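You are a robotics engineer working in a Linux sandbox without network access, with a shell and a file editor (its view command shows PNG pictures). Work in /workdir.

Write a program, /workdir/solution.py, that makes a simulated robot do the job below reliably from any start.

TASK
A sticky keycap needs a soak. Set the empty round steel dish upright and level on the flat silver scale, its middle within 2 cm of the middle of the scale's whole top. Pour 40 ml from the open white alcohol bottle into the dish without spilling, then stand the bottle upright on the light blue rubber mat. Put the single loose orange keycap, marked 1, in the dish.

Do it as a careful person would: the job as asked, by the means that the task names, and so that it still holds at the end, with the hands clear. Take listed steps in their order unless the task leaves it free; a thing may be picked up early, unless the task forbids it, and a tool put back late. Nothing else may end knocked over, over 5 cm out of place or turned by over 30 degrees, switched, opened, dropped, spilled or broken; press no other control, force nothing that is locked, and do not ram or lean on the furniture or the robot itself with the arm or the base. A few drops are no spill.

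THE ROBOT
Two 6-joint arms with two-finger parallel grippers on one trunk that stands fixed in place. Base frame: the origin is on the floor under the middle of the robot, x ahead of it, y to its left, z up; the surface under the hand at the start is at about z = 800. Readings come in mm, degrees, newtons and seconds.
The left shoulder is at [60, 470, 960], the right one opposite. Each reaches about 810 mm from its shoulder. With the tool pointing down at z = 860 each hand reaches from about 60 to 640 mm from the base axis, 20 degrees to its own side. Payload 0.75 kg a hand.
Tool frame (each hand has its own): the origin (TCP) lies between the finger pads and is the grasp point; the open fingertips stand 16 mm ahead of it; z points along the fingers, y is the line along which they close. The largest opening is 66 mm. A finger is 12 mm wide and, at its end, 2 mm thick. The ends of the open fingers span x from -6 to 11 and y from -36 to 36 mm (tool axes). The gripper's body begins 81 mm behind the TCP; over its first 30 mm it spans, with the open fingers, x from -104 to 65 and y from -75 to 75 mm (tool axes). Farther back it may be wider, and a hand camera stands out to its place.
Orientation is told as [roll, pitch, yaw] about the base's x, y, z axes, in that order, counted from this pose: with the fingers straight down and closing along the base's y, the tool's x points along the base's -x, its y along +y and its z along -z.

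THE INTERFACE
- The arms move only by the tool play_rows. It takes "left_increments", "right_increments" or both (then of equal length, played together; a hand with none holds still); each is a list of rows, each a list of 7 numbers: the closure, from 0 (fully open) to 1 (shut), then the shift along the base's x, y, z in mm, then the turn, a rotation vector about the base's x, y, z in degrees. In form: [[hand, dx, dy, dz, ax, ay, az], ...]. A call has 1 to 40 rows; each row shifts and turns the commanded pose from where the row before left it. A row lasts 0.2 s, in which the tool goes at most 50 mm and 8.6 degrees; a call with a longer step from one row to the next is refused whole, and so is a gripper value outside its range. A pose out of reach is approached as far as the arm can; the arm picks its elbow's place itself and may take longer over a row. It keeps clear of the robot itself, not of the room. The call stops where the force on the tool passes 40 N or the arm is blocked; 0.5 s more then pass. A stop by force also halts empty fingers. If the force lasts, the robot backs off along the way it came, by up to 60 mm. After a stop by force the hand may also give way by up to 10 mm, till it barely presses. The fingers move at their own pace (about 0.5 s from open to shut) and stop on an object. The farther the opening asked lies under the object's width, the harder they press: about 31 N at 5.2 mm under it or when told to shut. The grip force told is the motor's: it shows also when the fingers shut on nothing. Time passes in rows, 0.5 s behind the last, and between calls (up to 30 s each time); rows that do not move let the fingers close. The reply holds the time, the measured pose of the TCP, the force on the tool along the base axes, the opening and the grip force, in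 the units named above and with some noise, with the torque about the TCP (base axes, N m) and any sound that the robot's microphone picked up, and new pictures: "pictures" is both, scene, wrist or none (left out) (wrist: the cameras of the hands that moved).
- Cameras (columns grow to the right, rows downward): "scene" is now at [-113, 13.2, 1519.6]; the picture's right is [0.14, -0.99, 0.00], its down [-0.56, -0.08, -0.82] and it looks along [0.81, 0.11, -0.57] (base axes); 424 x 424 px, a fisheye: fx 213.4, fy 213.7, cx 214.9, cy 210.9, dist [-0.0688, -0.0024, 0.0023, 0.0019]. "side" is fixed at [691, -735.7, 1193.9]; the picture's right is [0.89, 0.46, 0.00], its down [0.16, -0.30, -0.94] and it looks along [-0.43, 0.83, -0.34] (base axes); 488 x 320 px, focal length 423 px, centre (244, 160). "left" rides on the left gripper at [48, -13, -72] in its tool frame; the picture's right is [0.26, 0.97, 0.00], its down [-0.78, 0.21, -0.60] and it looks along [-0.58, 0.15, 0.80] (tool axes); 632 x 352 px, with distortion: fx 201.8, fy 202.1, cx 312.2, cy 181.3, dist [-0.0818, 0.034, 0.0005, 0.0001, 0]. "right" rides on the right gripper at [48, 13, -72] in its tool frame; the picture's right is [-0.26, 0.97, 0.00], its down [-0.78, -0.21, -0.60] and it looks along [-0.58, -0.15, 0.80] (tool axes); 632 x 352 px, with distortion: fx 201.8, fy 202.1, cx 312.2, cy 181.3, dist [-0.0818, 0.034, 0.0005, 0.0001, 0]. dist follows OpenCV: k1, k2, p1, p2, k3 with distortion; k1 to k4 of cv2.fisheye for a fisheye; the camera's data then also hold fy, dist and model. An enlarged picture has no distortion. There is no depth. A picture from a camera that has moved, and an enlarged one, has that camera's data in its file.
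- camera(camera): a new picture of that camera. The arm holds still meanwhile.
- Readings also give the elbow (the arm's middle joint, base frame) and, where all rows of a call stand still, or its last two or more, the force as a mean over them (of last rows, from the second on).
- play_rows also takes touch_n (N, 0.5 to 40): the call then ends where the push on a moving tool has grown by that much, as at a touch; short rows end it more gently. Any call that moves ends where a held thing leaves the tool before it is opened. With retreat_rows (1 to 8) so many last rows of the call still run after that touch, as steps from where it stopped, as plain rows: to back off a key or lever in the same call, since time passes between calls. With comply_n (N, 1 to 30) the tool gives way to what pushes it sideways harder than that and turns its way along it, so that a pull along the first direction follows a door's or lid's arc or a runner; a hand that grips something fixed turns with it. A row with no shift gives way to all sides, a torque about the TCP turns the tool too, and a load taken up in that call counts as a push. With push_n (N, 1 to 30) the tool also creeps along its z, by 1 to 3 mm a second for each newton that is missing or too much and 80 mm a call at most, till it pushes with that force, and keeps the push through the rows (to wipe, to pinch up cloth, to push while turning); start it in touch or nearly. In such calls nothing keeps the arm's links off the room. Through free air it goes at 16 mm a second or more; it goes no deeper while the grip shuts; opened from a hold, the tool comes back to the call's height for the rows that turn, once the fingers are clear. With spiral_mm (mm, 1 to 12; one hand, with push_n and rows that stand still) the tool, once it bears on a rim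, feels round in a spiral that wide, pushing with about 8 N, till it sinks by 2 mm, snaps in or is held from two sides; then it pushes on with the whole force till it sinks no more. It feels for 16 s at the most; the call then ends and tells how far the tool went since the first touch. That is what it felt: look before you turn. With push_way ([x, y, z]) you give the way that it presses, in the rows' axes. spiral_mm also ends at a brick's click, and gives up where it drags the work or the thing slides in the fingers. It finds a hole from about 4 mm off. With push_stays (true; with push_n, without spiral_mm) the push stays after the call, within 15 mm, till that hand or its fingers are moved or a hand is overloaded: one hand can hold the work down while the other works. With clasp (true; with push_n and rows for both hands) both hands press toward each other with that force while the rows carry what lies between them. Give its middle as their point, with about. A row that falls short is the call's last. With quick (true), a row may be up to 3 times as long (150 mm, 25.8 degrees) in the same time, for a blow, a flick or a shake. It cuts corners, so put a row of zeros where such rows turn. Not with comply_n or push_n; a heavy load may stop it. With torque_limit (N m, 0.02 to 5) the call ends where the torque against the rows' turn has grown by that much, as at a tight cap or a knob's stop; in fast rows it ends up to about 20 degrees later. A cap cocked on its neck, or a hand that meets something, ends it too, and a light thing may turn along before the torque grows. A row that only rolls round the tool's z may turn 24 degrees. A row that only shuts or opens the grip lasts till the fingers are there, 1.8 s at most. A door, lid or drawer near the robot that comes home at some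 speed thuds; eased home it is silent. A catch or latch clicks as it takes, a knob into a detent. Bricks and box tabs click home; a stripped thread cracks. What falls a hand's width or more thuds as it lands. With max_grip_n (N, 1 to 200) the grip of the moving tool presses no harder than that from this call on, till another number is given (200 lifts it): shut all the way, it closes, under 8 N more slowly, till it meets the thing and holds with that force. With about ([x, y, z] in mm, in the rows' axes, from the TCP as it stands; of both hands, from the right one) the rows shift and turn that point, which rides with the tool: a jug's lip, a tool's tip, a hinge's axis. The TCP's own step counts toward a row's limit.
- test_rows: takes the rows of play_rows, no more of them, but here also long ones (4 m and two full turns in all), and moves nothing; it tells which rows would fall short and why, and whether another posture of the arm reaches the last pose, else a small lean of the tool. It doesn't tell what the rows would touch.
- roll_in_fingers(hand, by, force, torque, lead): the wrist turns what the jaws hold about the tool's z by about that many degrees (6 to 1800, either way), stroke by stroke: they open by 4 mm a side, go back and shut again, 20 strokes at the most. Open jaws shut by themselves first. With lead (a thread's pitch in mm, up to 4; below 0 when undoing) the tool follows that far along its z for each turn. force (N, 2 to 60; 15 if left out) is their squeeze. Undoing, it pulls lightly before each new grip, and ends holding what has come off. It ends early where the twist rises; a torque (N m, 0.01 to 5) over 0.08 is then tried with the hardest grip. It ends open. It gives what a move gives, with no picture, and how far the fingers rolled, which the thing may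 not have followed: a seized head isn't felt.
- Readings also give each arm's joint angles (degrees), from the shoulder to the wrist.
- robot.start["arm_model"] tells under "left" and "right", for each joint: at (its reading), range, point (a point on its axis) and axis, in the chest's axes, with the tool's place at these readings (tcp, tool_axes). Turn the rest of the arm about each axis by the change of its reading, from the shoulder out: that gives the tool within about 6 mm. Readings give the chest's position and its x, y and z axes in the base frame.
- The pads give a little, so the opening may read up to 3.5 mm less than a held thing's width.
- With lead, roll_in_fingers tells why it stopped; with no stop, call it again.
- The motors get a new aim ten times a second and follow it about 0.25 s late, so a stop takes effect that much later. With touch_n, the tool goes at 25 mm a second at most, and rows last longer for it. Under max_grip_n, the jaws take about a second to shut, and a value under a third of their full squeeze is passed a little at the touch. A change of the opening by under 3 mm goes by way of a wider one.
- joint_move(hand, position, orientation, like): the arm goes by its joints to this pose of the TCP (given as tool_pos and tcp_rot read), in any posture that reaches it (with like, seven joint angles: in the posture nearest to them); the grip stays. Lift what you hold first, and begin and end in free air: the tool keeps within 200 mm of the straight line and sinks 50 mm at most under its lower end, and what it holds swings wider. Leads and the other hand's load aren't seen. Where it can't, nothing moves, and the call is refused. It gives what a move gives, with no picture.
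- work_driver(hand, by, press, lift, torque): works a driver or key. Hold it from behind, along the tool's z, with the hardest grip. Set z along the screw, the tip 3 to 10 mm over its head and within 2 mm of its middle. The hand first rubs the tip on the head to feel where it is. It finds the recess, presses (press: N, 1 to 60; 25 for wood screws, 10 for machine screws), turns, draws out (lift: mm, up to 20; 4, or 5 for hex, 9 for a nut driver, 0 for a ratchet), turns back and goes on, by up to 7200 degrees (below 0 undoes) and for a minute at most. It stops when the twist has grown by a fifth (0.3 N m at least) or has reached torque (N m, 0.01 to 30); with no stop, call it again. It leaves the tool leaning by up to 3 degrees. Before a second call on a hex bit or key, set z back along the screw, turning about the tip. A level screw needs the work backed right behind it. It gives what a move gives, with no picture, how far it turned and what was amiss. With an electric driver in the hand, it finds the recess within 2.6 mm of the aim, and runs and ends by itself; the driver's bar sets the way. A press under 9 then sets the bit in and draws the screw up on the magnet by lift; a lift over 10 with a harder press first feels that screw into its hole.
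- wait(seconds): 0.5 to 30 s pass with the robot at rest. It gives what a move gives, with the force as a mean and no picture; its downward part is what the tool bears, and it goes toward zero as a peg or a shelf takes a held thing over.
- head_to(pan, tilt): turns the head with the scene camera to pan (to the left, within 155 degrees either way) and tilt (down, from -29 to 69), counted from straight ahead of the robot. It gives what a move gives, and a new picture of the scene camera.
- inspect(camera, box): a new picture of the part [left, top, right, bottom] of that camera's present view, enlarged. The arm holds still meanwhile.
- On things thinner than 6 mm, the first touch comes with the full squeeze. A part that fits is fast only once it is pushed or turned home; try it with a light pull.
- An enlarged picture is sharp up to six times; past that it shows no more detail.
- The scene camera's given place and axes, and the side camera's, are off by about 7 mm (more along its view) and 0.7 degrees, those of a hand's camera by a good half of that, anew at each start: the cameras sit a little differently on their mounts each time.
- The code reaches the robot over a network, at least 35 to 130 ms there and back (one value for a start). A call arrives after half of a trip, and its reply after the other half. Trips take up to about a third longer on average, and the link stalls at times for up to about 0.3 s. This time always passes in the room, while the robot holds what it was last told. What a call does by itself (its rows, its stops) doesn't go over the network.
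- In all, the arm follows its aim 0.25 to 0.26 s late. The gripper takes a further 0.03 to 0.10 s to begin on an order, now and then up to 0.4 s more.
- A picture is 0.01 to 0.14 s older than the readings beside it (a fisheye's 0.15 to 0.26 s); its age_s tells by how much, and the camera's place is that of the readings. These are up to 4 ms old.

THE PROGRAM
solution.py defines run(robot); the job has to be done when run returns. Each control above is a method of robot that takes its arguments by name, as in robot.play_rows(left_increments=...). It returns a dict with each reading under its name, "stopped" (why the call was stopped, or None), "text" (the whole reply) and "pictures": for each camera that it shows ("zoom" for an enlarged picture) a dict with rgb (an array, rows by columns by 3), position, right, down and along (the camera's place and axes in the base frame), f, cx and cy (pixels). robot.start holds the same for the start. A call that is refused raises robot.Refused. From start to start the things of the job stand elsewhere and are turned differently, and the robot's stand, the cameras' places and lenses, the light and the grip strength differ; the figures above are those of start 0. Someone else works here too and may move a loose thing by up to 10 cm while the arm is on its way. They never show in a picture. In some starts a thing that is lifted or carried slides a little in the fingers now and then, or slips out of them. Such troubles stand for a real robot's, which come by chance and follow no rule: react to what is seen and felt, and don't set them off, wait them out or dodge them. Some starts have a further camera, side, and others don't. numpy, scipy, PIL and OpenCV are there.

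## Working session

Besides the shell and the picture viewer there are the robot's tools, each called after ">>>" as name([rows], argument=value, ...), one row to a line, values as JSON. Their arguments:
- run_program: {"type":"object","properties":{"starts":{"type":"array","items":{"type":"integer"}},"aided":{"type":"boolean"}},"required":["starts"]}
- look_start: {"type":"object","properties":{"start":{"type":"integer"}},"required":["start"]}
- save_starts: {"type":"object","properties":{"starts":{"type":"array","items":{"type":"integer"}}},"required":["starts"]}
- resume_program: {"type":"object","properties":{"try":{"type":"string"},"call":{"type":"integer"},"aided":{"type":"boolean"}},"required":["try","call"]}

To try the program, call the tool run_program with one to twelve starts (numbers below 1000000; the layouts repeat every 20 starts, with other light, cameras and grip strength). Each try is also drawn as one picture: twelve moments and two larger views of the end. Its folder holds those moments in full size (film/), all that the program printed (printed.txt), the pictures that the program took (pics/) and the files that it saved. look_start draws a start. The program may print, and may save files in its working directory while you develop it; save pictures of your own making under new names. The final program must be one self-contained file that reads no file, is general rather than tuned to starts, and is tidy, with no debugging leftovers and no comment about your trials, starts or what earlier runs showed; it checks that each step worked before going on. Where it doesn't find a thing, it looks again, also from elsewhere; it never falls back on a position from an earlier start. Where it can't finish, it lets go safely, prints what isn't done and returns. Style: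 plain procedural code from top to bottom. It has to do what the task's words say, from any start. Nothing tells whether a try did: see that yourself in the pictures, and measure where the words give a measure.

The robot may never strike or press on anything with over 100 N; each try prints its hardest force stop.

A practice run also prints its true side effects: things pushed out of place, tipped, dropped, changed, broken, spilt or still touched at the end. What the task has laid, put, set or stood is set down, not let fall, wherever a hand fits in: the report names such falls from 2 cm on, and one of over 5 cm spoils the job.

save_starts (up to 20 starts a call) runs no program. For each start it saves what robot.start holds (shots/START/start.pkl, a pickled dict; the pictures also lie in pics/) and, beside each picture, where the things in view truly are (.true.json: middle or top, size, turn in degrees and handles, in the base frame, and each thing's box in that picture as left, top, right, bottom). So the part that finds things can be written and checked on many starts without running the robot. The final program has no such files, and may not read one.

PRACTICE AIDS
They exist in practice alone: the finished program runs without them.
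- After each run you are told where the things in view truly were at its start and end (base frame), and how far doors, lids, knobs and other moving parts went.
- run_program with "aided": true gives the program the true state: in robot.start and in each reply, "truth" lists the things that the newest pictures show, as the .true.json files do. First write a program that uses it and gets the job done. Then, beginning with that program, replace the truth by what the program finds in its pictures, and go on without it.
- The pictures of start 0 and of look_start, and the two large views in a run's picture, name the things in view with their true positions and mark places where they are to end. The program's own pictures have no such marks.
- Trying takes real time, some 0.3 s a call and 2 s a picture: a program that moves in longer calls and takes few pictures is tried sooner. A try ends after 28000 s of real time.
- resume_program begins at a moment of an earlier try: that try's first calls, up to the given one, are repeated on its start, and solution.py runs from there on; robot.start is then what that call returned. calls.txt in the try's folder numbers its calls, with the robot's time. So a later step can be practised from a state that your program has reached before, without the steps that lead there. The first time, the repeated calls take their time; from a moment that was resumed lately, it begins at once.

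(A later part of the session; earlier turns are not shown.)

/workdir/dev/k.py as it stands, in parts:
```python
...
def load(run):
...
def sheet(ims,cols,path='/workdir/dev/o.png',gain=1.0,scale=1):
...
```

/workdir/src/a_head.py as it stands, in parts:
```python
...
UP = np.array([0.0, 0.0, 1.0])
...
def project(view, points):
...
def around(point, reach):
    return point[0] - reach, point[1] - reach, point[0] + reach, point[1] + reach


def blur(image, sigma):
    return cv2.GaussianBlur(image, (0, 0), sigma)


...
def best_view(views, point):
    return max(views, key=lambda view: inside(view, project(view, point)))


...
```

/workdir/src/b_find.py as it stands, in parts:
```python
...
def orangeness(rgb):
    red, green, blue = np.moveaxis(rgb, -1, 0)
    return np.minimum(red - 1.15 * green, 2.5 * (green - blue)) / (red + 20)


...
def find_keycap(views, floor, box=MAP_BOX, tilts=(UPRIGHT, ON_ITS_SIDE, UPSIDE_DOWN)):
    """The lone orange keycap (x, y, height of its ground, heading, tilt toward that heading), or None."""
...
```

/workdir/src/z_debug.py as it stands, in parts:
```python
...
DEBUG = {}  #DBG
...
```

```bash
cd /workdir; head -c 28000 src/d_job.py
```

```text
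def post_watcher(bot, hand, place, target):
    """Holds the empty hand above a place, with its camera toward the target."""
    set_fingers(bot, hand, FULL_OPENING)
    swing(bot, hand, pose_of(at(place, BENCH + 110), aim(bearing(target - place), 26)))


def search(bot, find, name):
    """What find tells of a thing on the scale or the bench. If the head doesn't see it, the hands look."""
    for post in [None, *itertools.product(SIDE, [(300, 340), (440, 300), (360, 120)])]:
        views = bot.views
        if post is not None:
            hand, (x, y) = post
            place = np.array([x, y * SIDE[hand], BENCH + 220])
            set_fingers(bot, hand, FULL_OPENING)
            swing(bot, hand, pose_of(place, aim(azimuth_of(hand, place), 0)))
            views = [look(bot, hand)]
            park(bot, hand)
        for floor, box in [(SCALE_TOP, around(bot.scale, 170)), (BENCH, MAP_BOX)]:
            found = find(views, floor, box)
            if found is not None and (floor == SCALE_TOP) == on_scale(bot.scale, found):
                LOG("search", name, found, post, DEBUG.get(name))  #DBG
                return found
    raise RuntimeError(f"the {name} was not found")


def check_scale(bot, views):
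    """Takes up a new place of the scale, should the views show one."""
    scale = find_scale(views)
    scale = None if scale is None else fit_scale(views, scale, False)[0]
    LOG("check scale", None if scale is None else scale - bot.scale)  #DBG
    if scale is not None and apart(scale, bot.scale) > 4:
        bot.scale = scale


def check_dish(bot, view):
    seen = find_dish([view], SCALE_TOP, around(bot.dish, 150))
    LOG("check dish", None if seen is None else seen - bot.dish, DEBUG["dish"])  #DBG
    if seen is not None and apart(seen, bot.dish) > 10:
        raise RuntimeError("the dish has been moved")


def weigh(bot, watcher=None):
    """The grams on the scale's display, as the head sees it, or else a hand that watches already or is brought."""
    place = scale_points(bot.scale, [DISPLAY_AT, 0])
    for eye in ["head", watcher or "head", "head", watcher or "left"]:
        if eye == "head":
            view = head_view(bot, place, 16)
        elif watcher:
            view = close_look(bot, eye, place, 45)
        else:
            post_watcher(bot, eye, place + [30, 130, 0], place)
            view = close_look(bot, eye, place, 45)
            park(bot, eye)
        grams = read_display(view, bot.scale)
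        SAVE("display", view=view, scale=bot.scale, grams=grams, fits=DEBUG["fits"], eye=eye)  #DBG
        if grams is not None:
            return grams
    raise RuntimeError("the scale's display could not be read")


# ---------------------------------------------------------------- taking and setting down

def nearer_hand(bot, place):
    return "left" if place[1] > bot.scale[1] else "right"


def other(hand):
    return "left" if hand == "right" else "right"


def azimuth_of(hand, place):
    return bearing(place[:2] - shoulder(hand)[:2])


def approach(name, grasp):
    return [backed(grasp, distance) for distance in GRIPS[name].stages]


def take(bot, hand, name, thing, grasp, find):
    """Brings the hand to a thing in stages, with a look at each, and grips it. Gives the grip's pose."""
    arm, grip, stage = bot.arms[hand], GRIPS[name], 0
    set_fingers(bot, hand, grip.wide)
    swing(bot, hand, backed(grasp, grip.stages[0]))
    arm.grip = grip
    for _ in range(9):
        seen = find(look(bot, hand), thing)
        LOG("take", name, stage, thing, seen, DEBUG.get("last"))  #DBG
        if seen is None or apart(seen, thing) > 12:
            raise RuntimeError(f"the {name} was not where it had been seen")
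        grasp, thing = moved(grasp, (seen - thing)[:3]), seen
        miss = step_between(true_pose(bot, hand), backed(grasp, grip.stages[stage]))
        stage += np.linalg.norm(miss[:3]) < 2.5 + grip.stages[stage] / 8
        if stage == len(grip.stages):
            set_fingers(bot, hand, 0, max_grip_n=grip.squeeze)
            if not grip.least < opening(bot, hand) < grip.most:
                raise RuntimeError(f"the fingers missed the {name}")
            arm.home = true_pose(bot, hand)
            return arm.home
        go(bot, hand, backed(grasp, grip.stages[stage]), STEADY, 1.5 + grip.stages[stage] / 15)
    raise RuntimeError(f"the hand could not be brought to the {name}")


def set_down(bot, hand, pose):
    go(bot, hand, moved(pose, UP * 10), SLOW, 2)
    go(bot, hand, moved(pose, -UP * 1.5), SLOW)


def release(bot, hand, width):
    """Opens the hand and draws it back along its fingers."""
    arm = bot.arms[hand]
    distance, arm.grip, arm.home = arm.grip.stages[0], None, None
    set_fingers(bot, hand, width)
    go(bot, hand, backed(true_pose(bot, hand), distance))


def clear_hands(bot):
    """Sets what a hand still holds back where it stood, and parks both."""
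    for hand, arm in bot.arms.items():
        if arm.home is not None and opening(bot, hand) > arm.grip.least:
            now = true_pose(bot, hand)
            height = max(now[2, 3], arm.home[2, 3] + 60)
            go(bot, hand, pose_of(at(now[:3, 3], height), now[:3, :3]))
            go(bot, hand, pose_of(at(arm.home[:3, 3], height), arm.home[:3, :3]))
            set_down(bot, hand, arm.home)
        if arm.grip is not None:
            release(bot, hand, arm.grip.wide)
        park(bot, hand)


# ---------------------------------------------------------------- the dish

def dish_grasp(hand, foot, veer):
    """The tool's pose that pinches the dish's wall, so many degrees round from the arm's side."""
    azimuth = azimuth_of(hand, foot) + veer
    axes = aim(azimuth, DISH_FLARE, 90 * SIDE[hand])
    rim = foot + UP * DISH_HEIGHT - DISH_RADIUS * heading(azimuth)
    return pose_of(rim + axes @ [-FINGER_MIDDLE, 0, 4], axes)


def place_dish(bot):
    hand = "left" if bot.dish[1] > bot.scale[1] - 100 else "right"
    over = dish_grasp(hand, at(bot.scale, SCALE_TOP + 20), 0)

    def lifted(grasp):
        return moved(grasp, UP * (over[2, 3] - grasp[2, 3]))

    def find(view, place):
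        seen = find_dish([view], place[2], around(place, 160))
        return find_dish([view], place[2], around(place, 48), 0.38) if seen is None else seen

    grasp = easiest(bot, hand, [dish_grasp(hand, bot.dish, veer) for veer in (0, 30, -30, 55, -55, 80, -80)],
                    lambda pose: approach("dish", pose) + line(lifted(pose), over, 80))
    grasp = take(bot, hand, "dish", bot.dish, grasp, find)
    go(bot, hand, lifted(grasp), SLOW, 4)
    look(bot, hand); LOG("true", TRUTH(bot, "rinsing dish"))  #DBG
    go(bot, hand, over, STEADY, 6)
    look(bot, hand)
    LOG("true", TRUTH(bot, "rinsing dish"))  #DBG
    check_scale(bot, [head_view(bot, at(bot.scale, SCALE_TOP), 64)])
    set_down(bot, hand, dish_grasp(hand, at(bot.scale, SCALE_TOP), 0))
    look(bot, hand); LOG("true", TRUTH(bot, "rinsing dish"))  #DBG
    release(bot, hand, 20)


# ---------------------------------------------------------------- the bottle

def standing(foot, azimuth):
    """The pose of the upright bottle, its x being the way that the fingers point."""
    return pose_of(foot, turn(UP * azimuth))


def tipped(dish, azimuth, way, tilt):
    """The bottle's pose, tipped toward way with its lip over the dish and its side clear of rim and scale."""
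    tipping = turn(heading(way + 90) * tilt)
    lip = UP * BOTTLE_HEIGHT + NECK_RADIUS * heading(way)
    heights = np.arange(BOTTLE_HEIGHT)
    radii = np.interp(heights, *np.transpose(BOTTLE_PROFILE))
    side = (np.outer(heights, UP) + np.outer(radii, heading(way)) - lip) @ tipping.T
    ground = np.where(side @ heading(way) > -DISH_RADIUS, DISH_HEIGHT, 0)
    gap = np.interp(tilt, [45, 70], [25, 14])
    spout = dish + UP * ((ground - side[:, 2]).max() + gap) - 4 * heading(way)
    return pose_of(spout - tipping @ lip, tipping @ turn(UP * azimuth))


def holding(bot, bottle):
    """The tool's pose that gives the held bottle this pose."""
    return bottle @ np.linalg.inv(bot.bottle_in_hand)


def check_bottle(bot, hand):
    """Measures anew how the bottle sits in the fingers."""
    view = hand_view(bot, hand)
    pose, quality = fit_bottle([view], bot.bottle_in_hand, [16, 1, 14, 12, 0])
    LOG("in hand", np.linalg.inv(pose)[:3, 3], bearing(pose[[2, 0], 2] * [-1, 1]), quality, "true", TRUTH(bot, "alcohol bottle"))  #DBG
    SAVE("inhand", view=view, pose=pose, quality=quality, truth=bot.truth)  #DBG
    if quality > 0.35:
        bot.bottle_in_hand = pose


def take_bottle(bot, hand, foot):
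    tool_on_bottle = pose_of([8, 0, BOTTLE_WAIST], aim(0, 55))

    def find(view, place):
        pose, quality = fit_bottle([view], pose_of(place), [12, 12, 6, 0, 0])
        DEBUG.update(last=quality)  #DBG
        return pose[:3, 3] if quality > 0.4 else None

    azimuths = azimuth_of(hand, foot) - SIDE[hand] * np.array([35, 25, 15, 0])
    grasp = easiest(bot, hand, [standing(foot, azimuth) @ tool_on_bottle for azimuth in azimuths],
                    lambda pose: approach("bottle", pose))
    grasp = take(bot, hand, "bottle", foot, grasp, find)
    bot.bottle_in_hand = np.linalg.inv(tool_on_bottle)
    check_bottle(bot, hand)
    go(bot, hand, moved(grasp, UP * (CARRY_HEIGHT - foot[2])), SLOW, 5)
    check_bottle(bot, hand)


def watch_bottle(bot, hand):
    """Corrects the reading of the arm that holds the bottle, by the other hand's and the head's view of it."""
    check_bottle(bot, hand)
    guess = true_pose(bot, hand) @ bot.bottle_in_hand
    middle = guess[:3] @ [0, 0, 75, 1]
    views = [close_look(bot, other(hand), middle, 120), head_view(bot, middle, 32)]
    pose, quality = fit_bottle(views, guess, [22, 22, 16, 4, 4])
    LOG("watch", step_between(guess, pose), quality, "est", pose[:3] @ [0, 0, 64, 1] - at(bot.dish, 0), np.degrees(np.arccos(pose[2, 2])), "true", TRUTH(bot, "alcohol bottle"), (TRUTH(bot, "rinsing dish") or [0])[0])  #DBG
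    SAVE("watch", head=views[1], view=views[0], pose=pose, guess=guess, quality=quality, truth=bot.truth, dish=bot.dish)  #DBG
    if quality < 0.28:
        raise RuntimeError("the held bottle was not seen")
    correct(bot, hand, holding(bot, pose))
    return views[0]


def roll(bot, hand, way, angle):
    """Tips the bottle toward way by so many degrees, with the wrist's last joint alone."""
    axis = true_pose(bot, hand)[:3, 2]
    step = axis * angle / (axis @ heading(way + 90))
    play(bot, hand, [np.r_[0, 0, 0, step / 2]] * 2)
    if hasattr(bot.arms[hand], "cmd"): bot.arms[hand].cmd[:3, :3] = turn(step) @ bot.arms[hand].cmd[:3, :3]  #DBG


def meter(bot, hand, way):
    """Tips the flowing bottle a little further whenever the flow has eased, till the scale has gained enough."""
    readings, rolled = [weigh(bot, other(hand))], 0
    while rolled < 15:
        missing = bot.tare + GRAMS_TO_POUR - np.mean(readings[-2:])
        if missing < 0:
            LOG("METER end", readings, bot.reply["time"])  #DBG
            return
        if len(readings) > 7 and readings[-1] - readings[-8] <= max(1, missing / 5):
            angle = np.clip(0.55 * missing / GRAMS_A_DEGREE, 0.2, 1.5)
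            LOG("METER", readings, angle, bot.reply["time"])  #DBG
            roll(bot, hand, way, angle)
            readings, rolled = readings[-1:], rolled + angle
        else:
            time.sleep(0.3)
        readings.append(weigh(bot, other(hand)))
    raise RuntimeError("too little flowed")


def pour(bot, hand):
    """Tips the bottle over the dish till it flows, meters the flow, and rights the bottle."""
    inward, radial = -SIDE[hand], azimuth_of(hand, bot.dish)

    def poses(choice):
        azimuth, way = choice
        upright = standing(at(bot.dish, CARRY_HEIGHT) - 90 * heading(way), azimuth)
        return [holding(bot, pose) for pose in [upright] + [tipped(bot.dish, *choice, tilt) for tilt in (50, 70, 90)]]

    choice = easiest(bot, hand, [(radial + inward * veer, radial + inward * (veer + aside))
                                 for aside in (50, 58) for veer in (30, 22, 38)], poses)
    way = choice[1]
    post_watcher(bot, other(hand), bot.dish + 190 * heading(way - 65 * inward), bot.dish)
    go(bot, hand, poses(choice)[0], STEADY, 6)
    watch_bottle(bot, hand)
    check_dish(bot, head_view(bot, bot.dish, 50))
    arm, before = bot.arms[hand], weigh(bot, other(hand))
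    when_upright = arm.offset, arm.twist
    try:
        for tilt in [45, 55, *range(60, 100, 3)]:
            go(bot, hand, holding(bot, tipped(bot.dish, *choice, tilt)))
            check_dish(bot, watch_bottle(bot, hand))
            if tilt >= bot.flow_tilt or weigh(bot, other(hand)) > before + 1:
                bot.flow_tilt = tilt
                break
        meter(bot, hand, way)
    finally:
        roll(bot, hand, way, -6)
        upright, half_tipped = poses(choice)[:2]
        go(bot, hand, half_tipped)
        arm.offset, arm.twist = when_upright
        go(bot, hand, upright)
    LOG("POURED", weigh(bot) - bot.tare)  #DBG


def stand_bottle(bot, hand, mat):
    """Stands the held bottle on a bare part of the mat that the arm reaches well."""
    points, room = mat
    spots = points[np.argsort(np.linalg.norm(points - shoulder(hand), axis=1) / 25 - np.minimum(room, 48))[:3000:25]]
    now, lift = true_pose(bot, hand), UP * (CARRY_HEIGHT - MAT_TOP)
    choices = [standing(spot, azimuth_of(hand, spot) - SIDE[hand] * veer) for spot in spots for veer in (30, 15)]
    goal = easiest(bot, hand, choices,
                   lambda pose: line(now, holding(bot, moved(pose, lift)), 150) + [holding(bot, pose)])
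    LOG("spot", goal[:3, 3], room[np.argmin(np.linalg.norm(points - goal[:3, 3], axis=1))])  #DBG
    post_watcher(bot, other(hand), at(bot.scale, BENCH) + [60, -190 * SIDE[hand], 0], goal[:3, 3])
    go(bot, hand, holding(bot, moved(goal, lift)), STEADY, 8)
    watch_bottle(bot, hand)
    go(bot, hand, holding(bot, moved(goal, UP * 22)), SLOW, 4)
    watch_bottle(bot, hand)
    set_down(bot, hand, holding(bot, goal))
    watch_bottle(bot, hand)  #DBG
    release(bot, hand, FULL_OPENING)


# ---------------------------------------------------------------- the keycap

def hand_points():
    """Points in the tool's frame on the fingers, opened for the keycap, and a little ahead of the gripper's body."""
    depth, x, y, side = lattice([0, 4, 8, 14, 20, 30, 45, 60], [-1, 0, 1], [0, 1], [-1, 1]).T
    fingers = np.c_[FINGER_MIDDLE + x * (6 + 0.25 * depth), side * (GRIPS["keycap"].wide / 2 + y * (2 + 0.42 * depth)),
                    FINGER_END - depth]
    return np.vstack([fingers, lattice(np.linspace(-104, 65, 9), np.linspace(-75, 75, 7), [-68])])


def is_free(bot, hand, path):
    """Whether the hand keeps off the bench, the scale, the dish and the bottle along these poses, with ease."""
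    points = np.vstack([hand_points() @ pose[:3, :3].T + pose[:3, 3] for pose in path])
    from_dish, from_bottle = (np.linalg.norm((points - foot)[:, :2], axis=1) for foot in (bot.dish, bot.bottle))
    wall = SCALE_TOP + np.interp(from_dish, [DISH_RADIUS - 10, DISH_RADIUS - 2], [0, DISH_HEIGHT + 2])
    ground = np.select([from_bottle < BOTTLE_RADIUS + 12, from_dish < DISH_RADIUS + 5, on_scale(bot.scale, points)],
                       [MAT_TOP + BOTTLE_HEIGHT + 10, wall, SCALE_TOP], BENCH)
    return (points[:, 2] > ground - 1).all() and joint_room(hand, path) > 5


def pinch(keycap, azimuth, lean):
    """The tool's pose whose fingertips close on the keycap's widest part, just clear of the ground."""
    axes = aim(azimuth, lean)
    pose = pose_of(keycap_pose(keycap)[:3, 3] - axes @ [FINGER_MIDDLE + 1, 0, FINGER_END - 4], axes)
    lowest = min(pose[2] @ [FINGER_MIDDLE + 1 + x, 0, FINGER_END, 1] for x in (-5, 5))
    return moved(pose, UP * max(0, keycap[2] + 1.5 - lowest))


def carry_path(grasp, goal, height):
    return [pose_of(at(pose[:3, 3], height), pose[:3, :3]) for pose in (grasp, goal)] + [goal]


def keycap_moves(bot, hand, keycap):
    """Grasps, each with a carrying height and a goal: at best upright in the dish, else on the bench to try anew.

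    The hand turns the keycap by 80 degrees at most, so one that lies upside down is first laid on its side.
    """
    radial = azimuth_of(hand, keycap)
    square = radial + (keycap[3] - radial + 45) % 90 - 45
    grasps = [pinch(keycap, square + skew + quarter, lean) for skew in (0, 22, -22, 45)
              for quarter in np.roll([0, 90, -90, 180], -bot.keycap_misses) for lean in (0, 15, 30, -20, -35, 40, 48)]
    grasps = [grasp for grasp in grasps if is_free(bot, hand, approach("keycap", grasp))]
    sunk, aside = bot.dish + UP * (DISH_FLOOR + 12), at(shoulder(hand), BENCH) + 370 * heading(-32 * SIDE[hand])
    for place, tilt, slack in [(sunk, UPRIGHT, 16), (sunk, UPRIGHT, 36), (aside, ON_ITS_SIDE, 3), (aside, keycap[4], 3)]:
        radial = azimuth_of(hand, place)
        aims = [aim(radial + veer, lean) for veer in (0, 30, -30, 45, -45, 90, -90, 150, -150)
                for lean in sorted(range(-35, 50, 5), key=abs)]
        for grasp in grasps:
            in_hand = np.linalg.inv(grasp) @ keycap_pose(keycap)
            for axes in aims:
                top = axes @ in_hand[:3, 2]
                if abs(bearing([top[2], np.hypot(top[0], top[1])]) - tilt) > slack:
                    continue
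                if tilt == ON_ITS_SIDE and top @ heading(radial) < 0.6:
                    continue
                goal = resting(place + 14 * at(axes[:, 2], 0), axes @ in_hand[:3, :3]) @ np.linalg.inv(in_hand)
                for height in (SCALE_TOP + 70, BENCH + 170):
                    path = carry_path(grasp, goal, height)
                    if is_free(bot, hand, path + line(*path[:2], 80)):
                        LOG("plan", place, tilt, "grasp", bearing(-grasp[:3, 0]), np.degrees(np.arcsin(-grasp[2, 0])), "goal", bearing(-goal[:3, 0]), np.degrees(np.arcsin(-goal[2, 0])), height, len(grasps))  #DBG
                        yield grasp, height, goal


def move_keycap(bot, keycap):
    """Looks closely at how the keycap lies, and makes the best move with it that is in reach."""
    hand = min(SIDE, key=lambda hand: apart(shoulder(hand), keycap))
    floor = keycap[2]
    radial = azimuth_of(hand, keycap)
    post = easiest(bot, hand, [backed(pose_of(keycap[:3], aim(radial + veer, lean)), 200)
                               for lean in (30, 20, 42, 10) for veer in (0, 40, -40)], lambda pose: [pose])
    set_fingers(bot, hand, FULL_OPENING)
    swing(bot, hand, post)
    view = close_look(bot, hand, keycap[:3], 45)
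    SAVE("key", view=view, truth=bot.truth, views=bot.views, rough=keycap)  #DBG
    keycap = find_keycap([view], floor, around(keycap, 40), *CHEAT(bot))
    LOG("keycap", keycap, DEBUG["last"], "true", TRUTH(bot, "number keycap"))  #DBG
    if keycap is None:
        raise RuntimeError("the keycap was not where it had been seen")
    for grasp, height, goal in itertools.islice(keycap_moves(bot, hand, keycap), 40):
        if in_reach(bot, hand, approach("keycap", grasp) + carry_path(grasp, goal, height)):
            break
    else:
        raise RuntimeError("the keycap lies out of reach")

    def find(view, place):
        return find_keycap([view], place[2], around(place, 40), [place[4]])

    bot.keycap_misses += 1
    grasp = take(bot, hand, "keycap", keycap, grasp, find)
    bot.keycap_misses = 0
    goal = DROP(bot, hand, grasp, goal)  #DBG
    lifted, over, _ = carry_path(grasp, goal, height)
    go(bot, hand, lifted, SLOW, 8)
    look(bot, hand); LOG("true", TRUTH(bot, "number keycap"))  #DBG
    check_dish(bot, head_view(bot, bot.dish, 50))
    go(bot, hand, over, STEADY, 5)
    look(bot, hand)
    LOG("true", TRUTH(bot, "number keycap"))  #DBG
    go(bot, hand, moved(goal, UP * 22), SLOW, 2.5)
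    look(bot, hand)
    go(bot, hand, goal, SLOW, 1.5)
    look(bot, hand); LOG("true", TRUTH(bot, "number keycap"), TRUTH(bot, "rinsing dish"))  #DBG
    release(bot, hand, GRIPS["keycap"].wide)


# ---------------------------------------------------------------- the job

def next_step(bot):
    """Looks over the bench and does the first thing that is left to do. Tells whether all is done."""
    bot.left_to_do = STEPS
    check_scale(bot, bot.views)
    bot.dish = search(bot, find_dish, "dish")
    if apart(bot.dish, bot.scale) > 12:
        place_dish(bot)
        return False

    bot.left_to_do = STEPS[1:]
    grams = weigh(bot)
    bot.tare = grams if bot.tare is None else bot.tare
    poured = grams > bot.tare + GRAMS_TO_POUR - 2.5
    bot.left_to_do = STEPS[2:] if poured else STEPS[1:]
    bot.bottle, mat = search(bot, find_bottle, "bottle"), mat_room(bot.views)
    if mat is None:
        raise RuntimeError("the mat was not found")
    if not poured or not on_mat(mat, bot.bottle):
        hand = nearer_hand(bot, bot.bottle)
        take_bottle(bot, hand, bot.bottle)
        if not poured:
            pour(bot, hand)
        stand_bottle(bot, hand, mat)
        return False

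    bot.left_to_do = STEPS[3:]
    if not keycap_in_dish(bot.views, bot.dish):
        move_keycap(bot, search(bot, find_keycap, "keycap"))
        return False
    LOG("GRAMS", grams - bot.tare, bot.reply["time"])  #DBG
    return True


def run(robot):
    arms = {hand: SimpleNamespace(offset=np.zeros(3), twist=np.eye(4), mount=np.zeros(3), slack=np.zeros(6),
                                  closure=0.0, grip=None, home=None) for hand in SIDE}
    bot = SimpleNamespace(robot=robot, reply=robot.start, arms=arms, head_error=np.zeros(6), scale=None, tare=None,
                          flow_tilt=np.inf, keycap_misses=0, left_to_do=STEPS)
    for _ in range(12):
        try:
            if bot.scale is None:
                survey(bot)
            else:
                clear_hands(bot)
                bot.views = bench_views(bot)
                SAVE("views", views=bot.views)  #DBG
            if next_step(bot):
                print("All is done.")
                return
        except (RuntimeError, robot.Refused) as trouble:
            print("Trouble:", trouble)
            LOG("TROUBLE", trouble)  #DBG
    with contextlib.suppress(RuntimeError, robot.Refused):
        clear_hands(bot)
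    print("Not done:", "; ".join(bot.left_to_do))
```

```bash
cd /workdir; tail -c +28001 src/d_job.py; cat src/z_debug.py
```

```text
import pickle, time  #DBG
np.set_printoptions(precision=1, suppress=True, linewidth=220)  #DBG
DEBUG = {}  #DBG
KEEP = []  #DBG
def LOG(*a):  #DBG
    with open("log.txt", "a") as f: print(*[("%.2f" % x) if isinstance(x, (float, np.floating)) else x for x in a], file=f)  #DBG
def SAVE(tag, **k):  #DBG
    def small(v):  #DBG
        if isinstance(v, dict) and "rgb" in v: return dict(v, rgb=v["rgb"].astype(np.uint8))  #DBG
        if isinstance(v, list): return [small(x) for x in v]  #DBG
        return v  #DBG
    with open("keep.pkl", "ab") as f: pickle.dump((tag, {n: small(v) for n, v in k.items()}), f)  #DBG
def TRUTH(bot, name):  #DBG
    for t in bot.truth:  #DBG
        if t["name"] == name: return t["centre"], t.get("tilt"), t.get("foot_top_z")  #DBG
def CHEAT(bot): return []  #DBG
def DROP(bot, hand, grasp, goal): return goal  #DBG
```

```bash
cd /workdir; cat dev/ed.py dev/k.py dev/rep.sh dev/sum.sh dev/k5.py dev/k7.py dev/x_drop.py; ls; ls runs | tail -40
```

```text
def sub(path, a, b):
    s=open(path).read(); assert s.count(a)==1, (path,a,s.count(a)); open(path,'w').write(s.replace(a,b))
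def between(path, a, b, new):
    s=open(path).read(); i=s.index(a); j=s.index(b,i); open(path,'w').write(s[:i]+new+s[j:])
A,B,C,D=['/workdir/src/%s.py'%n for n in('a_head','b_find','c_arm','d_job')]
import pickle,glob,sys,time
exec(''.join(open(f).read() for f in sorted(glob.glob('/workdir/src/*.py'))))
def load(run):
    d=glob.glob(f'/workdir/runs/{run}*')[0]; out=[]
    with open(d+'/keep.pkl','rb') as f:
        while True:
            try: tag,k=pickle.load(f)
            except EOFError: return out
            def big(v):
                if isinstance(v,dict) and 'rgb' in v: return dict(v,rgb=v['rgb'].astype(np.float32))
                if isinstance(v,list): return [big(x) for x in v]
                return v
            out.append(SimpleNamespace(tag=tag,**{n:big(v) for n,v in k.items()}))
def sheet(ims,cols,path='/workdir/dev/o.png',gain=1.0,scale=1):
    ims=[np.clip(np.asarray(i,float)*gain,0,255).astype(np.uint8) for i in ims]
    ims=[np.dstack([i]*3) if i.ndim==2 else i for i in ims]
    h=max(i.shape[0] for i in ims); w=max(i.shape[1] for i in ims)
    ims=[np.pad(i,((0,h-i.shape[0]+2),(0,w-i.shape[1]+2),(0,0))) for i in ims]
    while len(ims)%cols: ims.append(ims[0]*0)
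    im=np.vstack([np.hstack(ims[i:i+cols]) for i in range(0,len(ims),cols)])
    if scale!=1: im=cv2.resize(im,None,fx=scale,fy=scale,interpolation=cv2.INTER_CUBIC if scale>1 else cv2.INTER_AREA)
    cv2.imwrite(path,im[...,::-1])
def draw(view,pts,col=(255,0,0),im=None):
    im=view['rgb'].copy() if im is None else im
    for u,v in project(view,pts).reshape(-1,2):
        if 0<=u<im.shape[1]-1 and 0<=v<im.shape[0]-1: im[int(round(v)),int(round(u))]=col
    return im
#!/bin/sh
for d in /workdir/runs/$1*; do echo "$(basename $d) $(grep -E 'GRAMS|POURED|TROUBLE|METER end' $d/log.txt | sed 's/the commanded pose is now the measured one//' | cut -c1-130 | paste -s -d'|')"; done
#!/bin/sh
# usage: sum.sh RUN pattern
for d in /workdir/runs/$1*; do echo "== $d"; grep -E "$2" $d/log.txt | cut -c1-${3:-170}; done
exec(open('/workdir/dev/k.py').read())
for run in sys.argv[1:]:
    R=load(run)
    for r in R:
        if r.tag in('survey','views'):
            t=time.time(); k=find_keycap(r.views,BENCH); print(run,r.tag,k,DEBUG['last'],'%.1f'%(time.time()-t))
        if r.tag=='look':
            T=[t for t in r.truth if 'keycap' in t['name']]
            if T and T[0]['centre'][2]<812 and apart(T[0]['centre'],r.pose[:3,3])<260:
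                k=find_keycap([r.view],BENCH if T[0]['centre'][2]<806 or T[0]['tilt']<120 else MAT_TOP,around(T[0]['centre'],40)); print('   ',T[0]['centre'],T[0]['tilt'],k,DEBUG['last'],r.pose[2,3].round())
exec(open('/workdir/dev/k.py').read())
ims=[]
for run in sys.argv[1:]:
  for r in load(run):
    if r.tag=='look' and r.pose[2,3]<828:
        T=[t for t in r.truth if 'keycap' in t['name']]
        c=project(r.view,r.pose[:3]@[3,0,12,1])
        c=cv2.resize(cv2.getRectSubPix(r.view['rgb'],(110,80),tuple(c)),None,fx=2.1,fy=2.1); ims.append(c*1.4)
sheet(ims,6)
import os
RNG = np.random.default_rng(int(time.time() * 1000) % 100000)
class Dropped(Exception): pass
def CHEAT(bot):
    t = TRUTH(bot, "number keycap")
    return [] if t is None else [[min((0., 105., 180.), key=lambda v: abs(v - t[1]))]]
def DROP(bot, hand, grasp, goal):
    if apart(goal[:3, 3], bot.dish) > 40 or bot.rounds_left < 1 or (bot.keep_flip and np.degrees(np.arccos(-goal[2, 2])) > 38 and RNG.random() < 0.5): return goal
    lifted, over, _ = carry_path(grasp, goal, SCALE_TOP + 70)
    go(bot, hand, lifted, SLOW, 8)
    if RNG.random() < 0.5:
        far = at(shoulder(hand), SCALE_TOP + 70) + RNG.uniform(380, 480) * heading(-SIDE[hand] * RNG.uniform(35, 50))
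        lean = RNG.uniform(45, 60)
        go(bot, hand, pose_of(far, aim(azimuth_of(hand, far) - 35 * SIDE[hand], lean)))
    else:
        path = line(lifted, over, STEADY)
        follow(bot, hand, path[:int(len(path) * RNG.uniform(0.3, 0.62))])
    LOG("DROP from", true_pose(bot, hand)[:3, 3])
    set_fingers(bot, hand, 40)
    bot.arms[hand].home = None
    raise Dropped()
def run(robot):
    arms = {hand: SimpleNamespace(offset=np.zeros(3), twist=np.eye(4), mount=np.zeros(3), slack=np.zeros(6), closure=0.0, grip=None, home=None) for hand in SIDE}
    bot = SimpleNamespace(robot=robot, reply=robot.start, arms=arms, head_error=np.zeros(6), scale=None, tare=40, flow_tilt=np.inf, keycap_misses=0, left_to_do=STEPS, keep_flip=False)
    survey(bot)
    bot.dish = search(bot, find_dish, "dish")
    bot.bottle = search(bot, find_bottle, "bottle")
    for n in range(12):
        bot.rounds_left = 9 - n
        try:
            if n:
                clear_hands(bot)
                bot.views = bench_views(bot)
            truth = robot.camera(camera="scene")["truth"]
            SAVE("views", views=bot.views, truth=truth)
            LOG("ROUND", n, [(t["centre"], t["tilt"], t["yaw"]) for t in truth if "keycap" in t["name"]])
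            if keycap_in_dish(bot.views, bot.dish): break
            move_keycap(bot, search(bot, find_keycap, "keycap"))
        except Dropped: pass
        except (RuntimeError, robot.Refused) as trouble:
            LOG("TROUBLE", trouble)
            if "not found" in str(trouble) or "reach" in str(trouble): break
dev
pics
runs
shots
solution.py
src
start0
007_start0
008_start0
009_start0
010_start0
011_start0
012_start0
013_start0
014_start41
014_start42
014_start43
014_start44
014_start59
015_start45
015_start46
015_start47
015_start48
015_start49
015_start50
015_start51
015_start52
016_start53
016_start54
016_start55
016_start56
016_start57
016_start58
016_start60
016_start61
016_start62
016_start63
016_start64
016_start65
017_start58
018_start61
019_start52
020_start52
021_start52
021_start61
022_start52
023_start61
```

```bash
cd /workdir; cat > dev/k8.py <<'E'
exec(open('/workdir/dev/k.py').read())
for run in sys.argv[1:]:
    R=load(run)
    for r in R:
        if r.tag=='key':
            T=[t for t in r.truth if 'keycap' in t['name']]
            k=find_keycap([r.view],r.rough[2],around(r.rough,40)); a=DEBUG.get('keyfits')
            k2=find_keycap(r.views,r.rough[2],around(r.rough,40)); b=DEBUG.get('keyfits')
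            print(run, T and (T[0]['centre'],T[0]['tilt'],T[0]['yaw']), 'hand',k,a,'head',k2,b)
E
python3 dev/k8.py 022 023; dev/sum.sh 022 'take keycap|TROUBLE|plan' 200
```

```text
022 ([330.0, -200.0, 804.0], 0, -90.0) hand [ 336.8 -204.5  800.     0.3    0. ] [0.22, 1.45, 0.75] head [ 336.9 -204.8  800.    -2.8    0. ] [0.33, 1.14, 0.67]
022 ([412.0, -107.0, 804.0], 0, 35.0) hand [ 419.1 -111.8  800.    34.1    0. ] [0.14, 0.52, 0.77] head [ 419.2 -112.6  800.    31.2    0. ] [0.38, 1.37, 0.68]
022 ([419.0, -153.0, 804.0], 180, -63.0) hand [ 425.9 -157.4  800.    25.8  180. ] [0.83, 0.72, 0.25] head [ 425.9 -158.4  800.    27.   180. ] [0.59, 1.48, 0.28]
022 ([378.0, -268.0, 808.0], 105, 93.0) hand None [0.59, 1.48, 0.28] head [ 380.5 -272.6  800.     5.4  105. ] [1.12, 0.38, 0.98]
022 ([378.0, -268.0, 808.0], 105, 93.0) hand [ 380.6 -272.5  800.     4.9  105. ] [0.87, 0.28, 0.72] head [ 380.5 -272.6  800.     5.4  105. ] [1.12, 0.37, 0.94]
022 ([379.0, -262.0, 804.0], 180, 119.0) hand [ 386.6 -267.2  800.    30.6  180. ] [1.04, 0.71, 0.54] head [ 385.7 -266.8  800.    33.2  180. ] [0.61, 1.54, 0.48]
022 ([369.0, -354.0, 804.0], 180, 29.0) hand [ 375.  -358.6  800.    28.   180. ] [0.79, 0.84, 0.29] head [ 375.1 -358.8  800.    25.2  180. ] [0.79, 1.41, 0.45]
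022 ([373.0, -257.0, 808.0], 105, 62.0) hand None [0.79, 1.41, 0.45] head [ 378.  -265.1  800.    60.8  105. ] [1.99, 0.41, 2.1]
022 ([373.0, -257.0, 808.0], 105, 62.0) hand [ 377.8 -264.9  800.    62.1  105. ] [1.32, 0.22, 1.04] head [ 378.1 -265.2  800.    60.9  105. ] [1.99, 0.43, 2.1]
022 ([371.0, -268.0, 808.0], 105, 14.0) hand [ 374.2 -275.   800.     3.1  105. ] [1.46, 1.11, 1.28] head [ 373.2 -273.8  800.    12.5  105. ] [1.46, 0.34, 1.22]
022 ([370.0, -265.0, 808.0], 105, 42.0) hand [ 377.1 -272.   800.    30.6  180. ] [1.0, 0.97, 0.93] head [ 373.1 -272.3  800.    40.9  105. ] [2.01, 0.35, 1.94]
022 ([372.0, -267.0, 808.0], 105, 16.0) hand [ 375.7 -273.8  800.     7.9  105. ] [1.17, 0.83, 0.99] head [ 374.7 -273.2  800.    14.9  105. ] [1.58, 0.35, 1.31]
023 ([330.0, -150.0, 804.0], 0, -90.0) hand [ 335.5 -148.   800.     0.1    0. ] [0.26, 1.84, 0.83] head [ 335.6 -148.1  800.     0.3    0. ] [0.39, 0.91, 0.7]
023 ([343.0, -39.0, 804.0], 180, 84.0) hand [349.  -37.5 800.   -5.3 180. ] [0.73, 1.57, 0.22] head [349.  -37.8 800.   -7.1 180. ] [0.59, 0.62, 0.33]
023 ([381.0, -277.0, 808.0], 105, 162.0) hand [ 382.2 -273.2  800.   -17.4  105. ] [1.79, 0.31, 1.47] head [ 382.5 -273.3  800.   -15.4  105. ] [0.51, 0.41, 0.68]
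023 ([381.0, -277.0, 808.0], 105, 162.0) hand [ 382.1 -273.2  800.   -16.9  105. ] [1.78, 0.34, 1.61] head [ 382.5 -273.3  800.   -16.3  105. ] [0.48, 0.42, 0.68]
023 ([381.0, -277.0, 808.0], 105, 162.0) hand [ 382.1 -273.3  800.   341.   105. ] [1.76, 0.35, 1.59] head [ 382.4 -273.4  800.   -15.4  105. ] [0.52, 0.43, 0.67]
023 ([368.0, -5.0, 804.0], 180, -152.0) hand [374.1  -2.8 800.   27.  180. ] [0.81, 1.35, 0.26] head [374.2  -3.3 800.   28.5 180. ] [0.55, 1.19, 0.36]
023 ([378.0, -279.0, 808.0], 105, -16.0) hand [ 378.9 -275.9  800.   344.9  105. ] [1.75, 0.29, 1.4] head [ 379.3 -275.9  800.   -14.6  105. ] [0.55, 0.43, 0.71]
023 ([378.0, -279.0, 808.0], 105, -16.0) hand [ 378.8 -276.   800.   -14.7  105. ] [1.69, 0.29, 1.5] head [ 379.2 -275.9  800.   -14.5  105. ] [0.55, 0.42, 0.7]
023 ([378.0, -279.0, 808.0], 105, -16.0) hand [ 378.8 -276.   800.   -14.7  105. ] [1.68, 0.32, 1.49] head [ 379.2 -275.8  800.   -14.3  105. ] [0.58, 0.4, 0.71]
023 ([401.0, -228.0, 804.0], 0, 88.0) hand [ 406.2 -226.4  800.    -1.6    0. ] [0.3, 1.51, 0.85] head [ 406.3 -226.4  800.    -3.6    0. ] [0.36, 1.12, 0.71]
== /workdir/runs/022_start52
plan [355.7  64.3 831. ] 0.00 grasp 0.24 -0.00 goal -88.96 -10.00 888.00 100
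take keycap 0 [ 336.7 -204.5  800.     0.2    0. ] [ 336.9 -204.8  800.     0.3    0. ] ([0.46], [0.46, 9.0, 9.0])
take keycap 1 [ 336.9 -204.8  800.     0.3    0. ] [ 336.8 -204.7  800.    -1.7    0. ] ([0.33], [0.33, 9.0, 9.0])
take keycap 2 [ 336.8 -204.7  800.    -1.7    0. ] [ 336.6 -204.6  800.    -0.8    0. ] ([0.36], [0.36, 9.0, 9.0])
plan [355.7  64.3 831. ] 0.00 grasp 35.27 -0.00 goal -148.96 -10.00 888.00 70
take keycap 0 [ 419.2 -111.8  800.    35.3    0. ] [ 419.3 -112.3  800.    37.2    0. ] ([0.49], [0.49, 9.0, 9.0])
take keycap 1 [ 419.3 -112.3  800.    37.2    0. ] [ 419.2 -112.3  800.    32.7    0. ] ([0.31], [0.31, 9.0, 9.0])
take keycap 2 [ 419.2 -112.3  800.    32.7    0. ] [ 418.9 -112.4  800.    36.4    0. ] ([0.39], [0.39, 9.0, 9.0])
plan [ 373.8 -273.9  800. ] 105.00 grasp 25.43 40.00 goal -178.00 -35.00 888.00 79
take keycap 0 [ 426.1 -157.2  800.    25.4  180. ] [ 426.  -157.9  800.    27.5  180. ] ([0.58], [9.0, 9.0, 0.58])
take keycap 1 [ 426.  -157.9  800.    27.5  180. ] [ 426.  -157.8  800.    27.5  180. ] ([0.37], [9.0, 9.0, 0.37])
take keycap 2 [ 426.  -157.8  800.    27.5  180. ] [ 426.5 -157.8  800.    25.2  180. ] ([0.4], [9.0, 9.0, 0.4])
TROUBLE the keycap was not where it had been seen
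plan [ 373.8 -273.9  800. ] 105.00 grasp 4.90 -0.00 goal 32.00 -0.00 888.00 100
take keycap 0 [ 380.6 -272.5  800.     4.9  105. ] [ 380.6 -272.6  800.     2.1  105. ] ([0.41], [9.0, 0.41, 9.0])
take keycap 1 [ 380.6 -272.6  800.     2.1  105. ] [ 380.4 -272.6  800.     1.9  105. ] ([0.24], [9.0, 0.24, 9.0])
take keycap 2 [ 380.4 -272.6  800.     1.9  105. ] [ 380.2 -272.5  800.     1.3  105. ] ([0.3], [9.0, 0.3, 9.0])
plan [ 373.8 -273.9  800. ] 105.00 grasp 30.50 -35.00 goal 62.00 40.00 888.00 100
take keycap 0 [ 387.  -267.1  800.    30.5  180. ] [ 385.4 -266.4  800.    25.3  180. ] ([0.44], [9.0, 9.0, 0.44])
take keycap 1 [ 385.4 -266.4  800.    25.3  180. ] [ 385.4 -266.5  800.    33.9  180. ] ([0.65], [9.0, 9.0, 0.65])
take keycap 2 [ 385.4 -266.5  800.    33.9  180. ] [ 385.4 -266.3  800.    34.4  180. ] ([0.69], [9.0, 9.0, 0.69])
TROUBLE the right arm was stopped: stopped in row 14 (right hand): the held thing left the tool; the commanded pose is now the measured one
plan [ 373.8 -273.9  800. ] 105.00 grasp 28.08 -35.00 goal 62.00 40.00 888.00 101
take keycap 0 [ 375.3 -358.5  800.    28.1  180. ] [ 374.8 -358.7  800.    31.   180. ] ([0.41], [9.0, 9.0, 0.41])
take keycap 1 [ 374.8 -358.7  800.    31.   180. ] [ 374.8 -358.8  800.    27.   180. ] ([0.4], [9.0, 9.0, 0.4])
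take keycap 2 [ 374.8 -358.8  800.    27.   180. ] [ 374.7 -358.5  800.    26.6  180. ] ([0.37], [9.0, 9.0, 0.37])
TROUBLE the keycap was not where it had been seen
plan [ 373.8 -273.9  800. ] 105.00 grasp 61.89 -0.00 goal 32.00 -0.00 888.00 102
take keycap 0 [ 377.8 -264.9  800.    61.9  105. ] [ 377.9 -265.   800.    63.4  105. ] ([0.39], [9.0, 0.39, 9.0])
take keycap 1 [ 377.9 -265.   800.    63.4  105. ] [ 377.8 -265.1  800.    59.7  105. ] ([0.31], [9.0, 0.31, 9.0])
take keycap 2 [ 377.8 -265.1  800.    59.7  105. ] [ 377.5 -265.2  800.    59.4  105. ] ([0.28], [9.0, 0.28, 9.0])
plan [ 373.8 -273.9  800. ] 105.00 grasp 3.46 -0.00 goal 32.00 -0.00 888.00 103
take keycap 0 [ 374.2 -275.   800.     3.5  105. ] [ 373.1 -273.8  800.    14.   105. ] ([0.32], [9.0, 0.32, 9.0])
take keycap 1 [ 373.1 -273.8  800.    14.   105. ] [ 372.9 -274.   800.    14.3  105. ] ([0.25], [9.0, 0.25, 9.0])
take keycap 2 [ 372.9 -274.   800.    14.3  105. ] [ 372.7 -273.9  800.    13.5  105. ] ([0.28], [9.0, 0.28, 9.0])
plan [ 373.8 -273.9  800. ] 105.00 grasp 43.61 -0.00 goal 32.00 -0.00 888.00 104
take keycap 0 [ 374.6 -273.7  800.    43.6  105. ] [ 372.9 -272.1  800.    40.1  105. ] ([0.25], [9.0, 0.25, 9.0])
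take keycap 1 [ 372.9 -272.1  800.    40.1  105. ] [ 372.9 -272.2  800.    41.3  105. ] ([0.25], [9.0, 0.25, 9.0])
take keycap 2 [ 372.9 -272.2  800.    41.3  105. ] [ 372.6 -272.3  800.    40.3  105. ] ([0.26], [9.0, 0.26, 9.0])
plan [ 373.8 -273.9  800. ] 105.00 grasp 7.93 -0.00 goal 32.00 -0.00 888.00 100
take keycap 0 [ 375.7 -273.8  800.     7.9  105. ] [ 374.7 -273.4  800.    16.5  105. ] ([0.28], [9.0, 0.28, 9.0])
take keycap 1 [ 374.7 -273.4  800.    16.5  105. ] [ 374.7 -273.4  800.    16.5  105. ] ([0.27], [9.0, 0.27, 9.0])
take keycap 2 [ 374.7 -273.4  800.    16.5  105. ] [ 374.4 -273.3  800.    15.8  105. ] ([0.27], [9.0, 0.27, 9.0])
```

```bash
cd /workdir; cat > dev/k9.py <<'E'
exec(open('/workdir/dev/k.py').read())
ims=[]
for run in sys.argv[1:]:
    R=load(run)
    for r in R:
        if r.tag=='key':
            T=[t for t in r.truth if 'keycap' in t['name']]
            if T[0]['tilt']!=105: continue
            for v in (r.view,best_view(r.views,r.rough[:3])):
                c=project(v,r.rough[:3]+UP*5); mm=np.linalg.norm(v['place']-r.rough[:3])/v['f'][0]; half=int(24/mm)+4
                p=cv2.resize(cv2.getRectSubPix(v['rgb'],(2*half+1,)*2,tuple(c)),(150,150))
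                o=orangeness(blur(p,1))
                ims+= [p*1.3,np.dstack([(o>0.06)*255,(o>0.1)*255,(o>0.2)*255])]
sheet(ims,8)
E
python3 dev/k9.py 022 023
```

```text
(no output)
```

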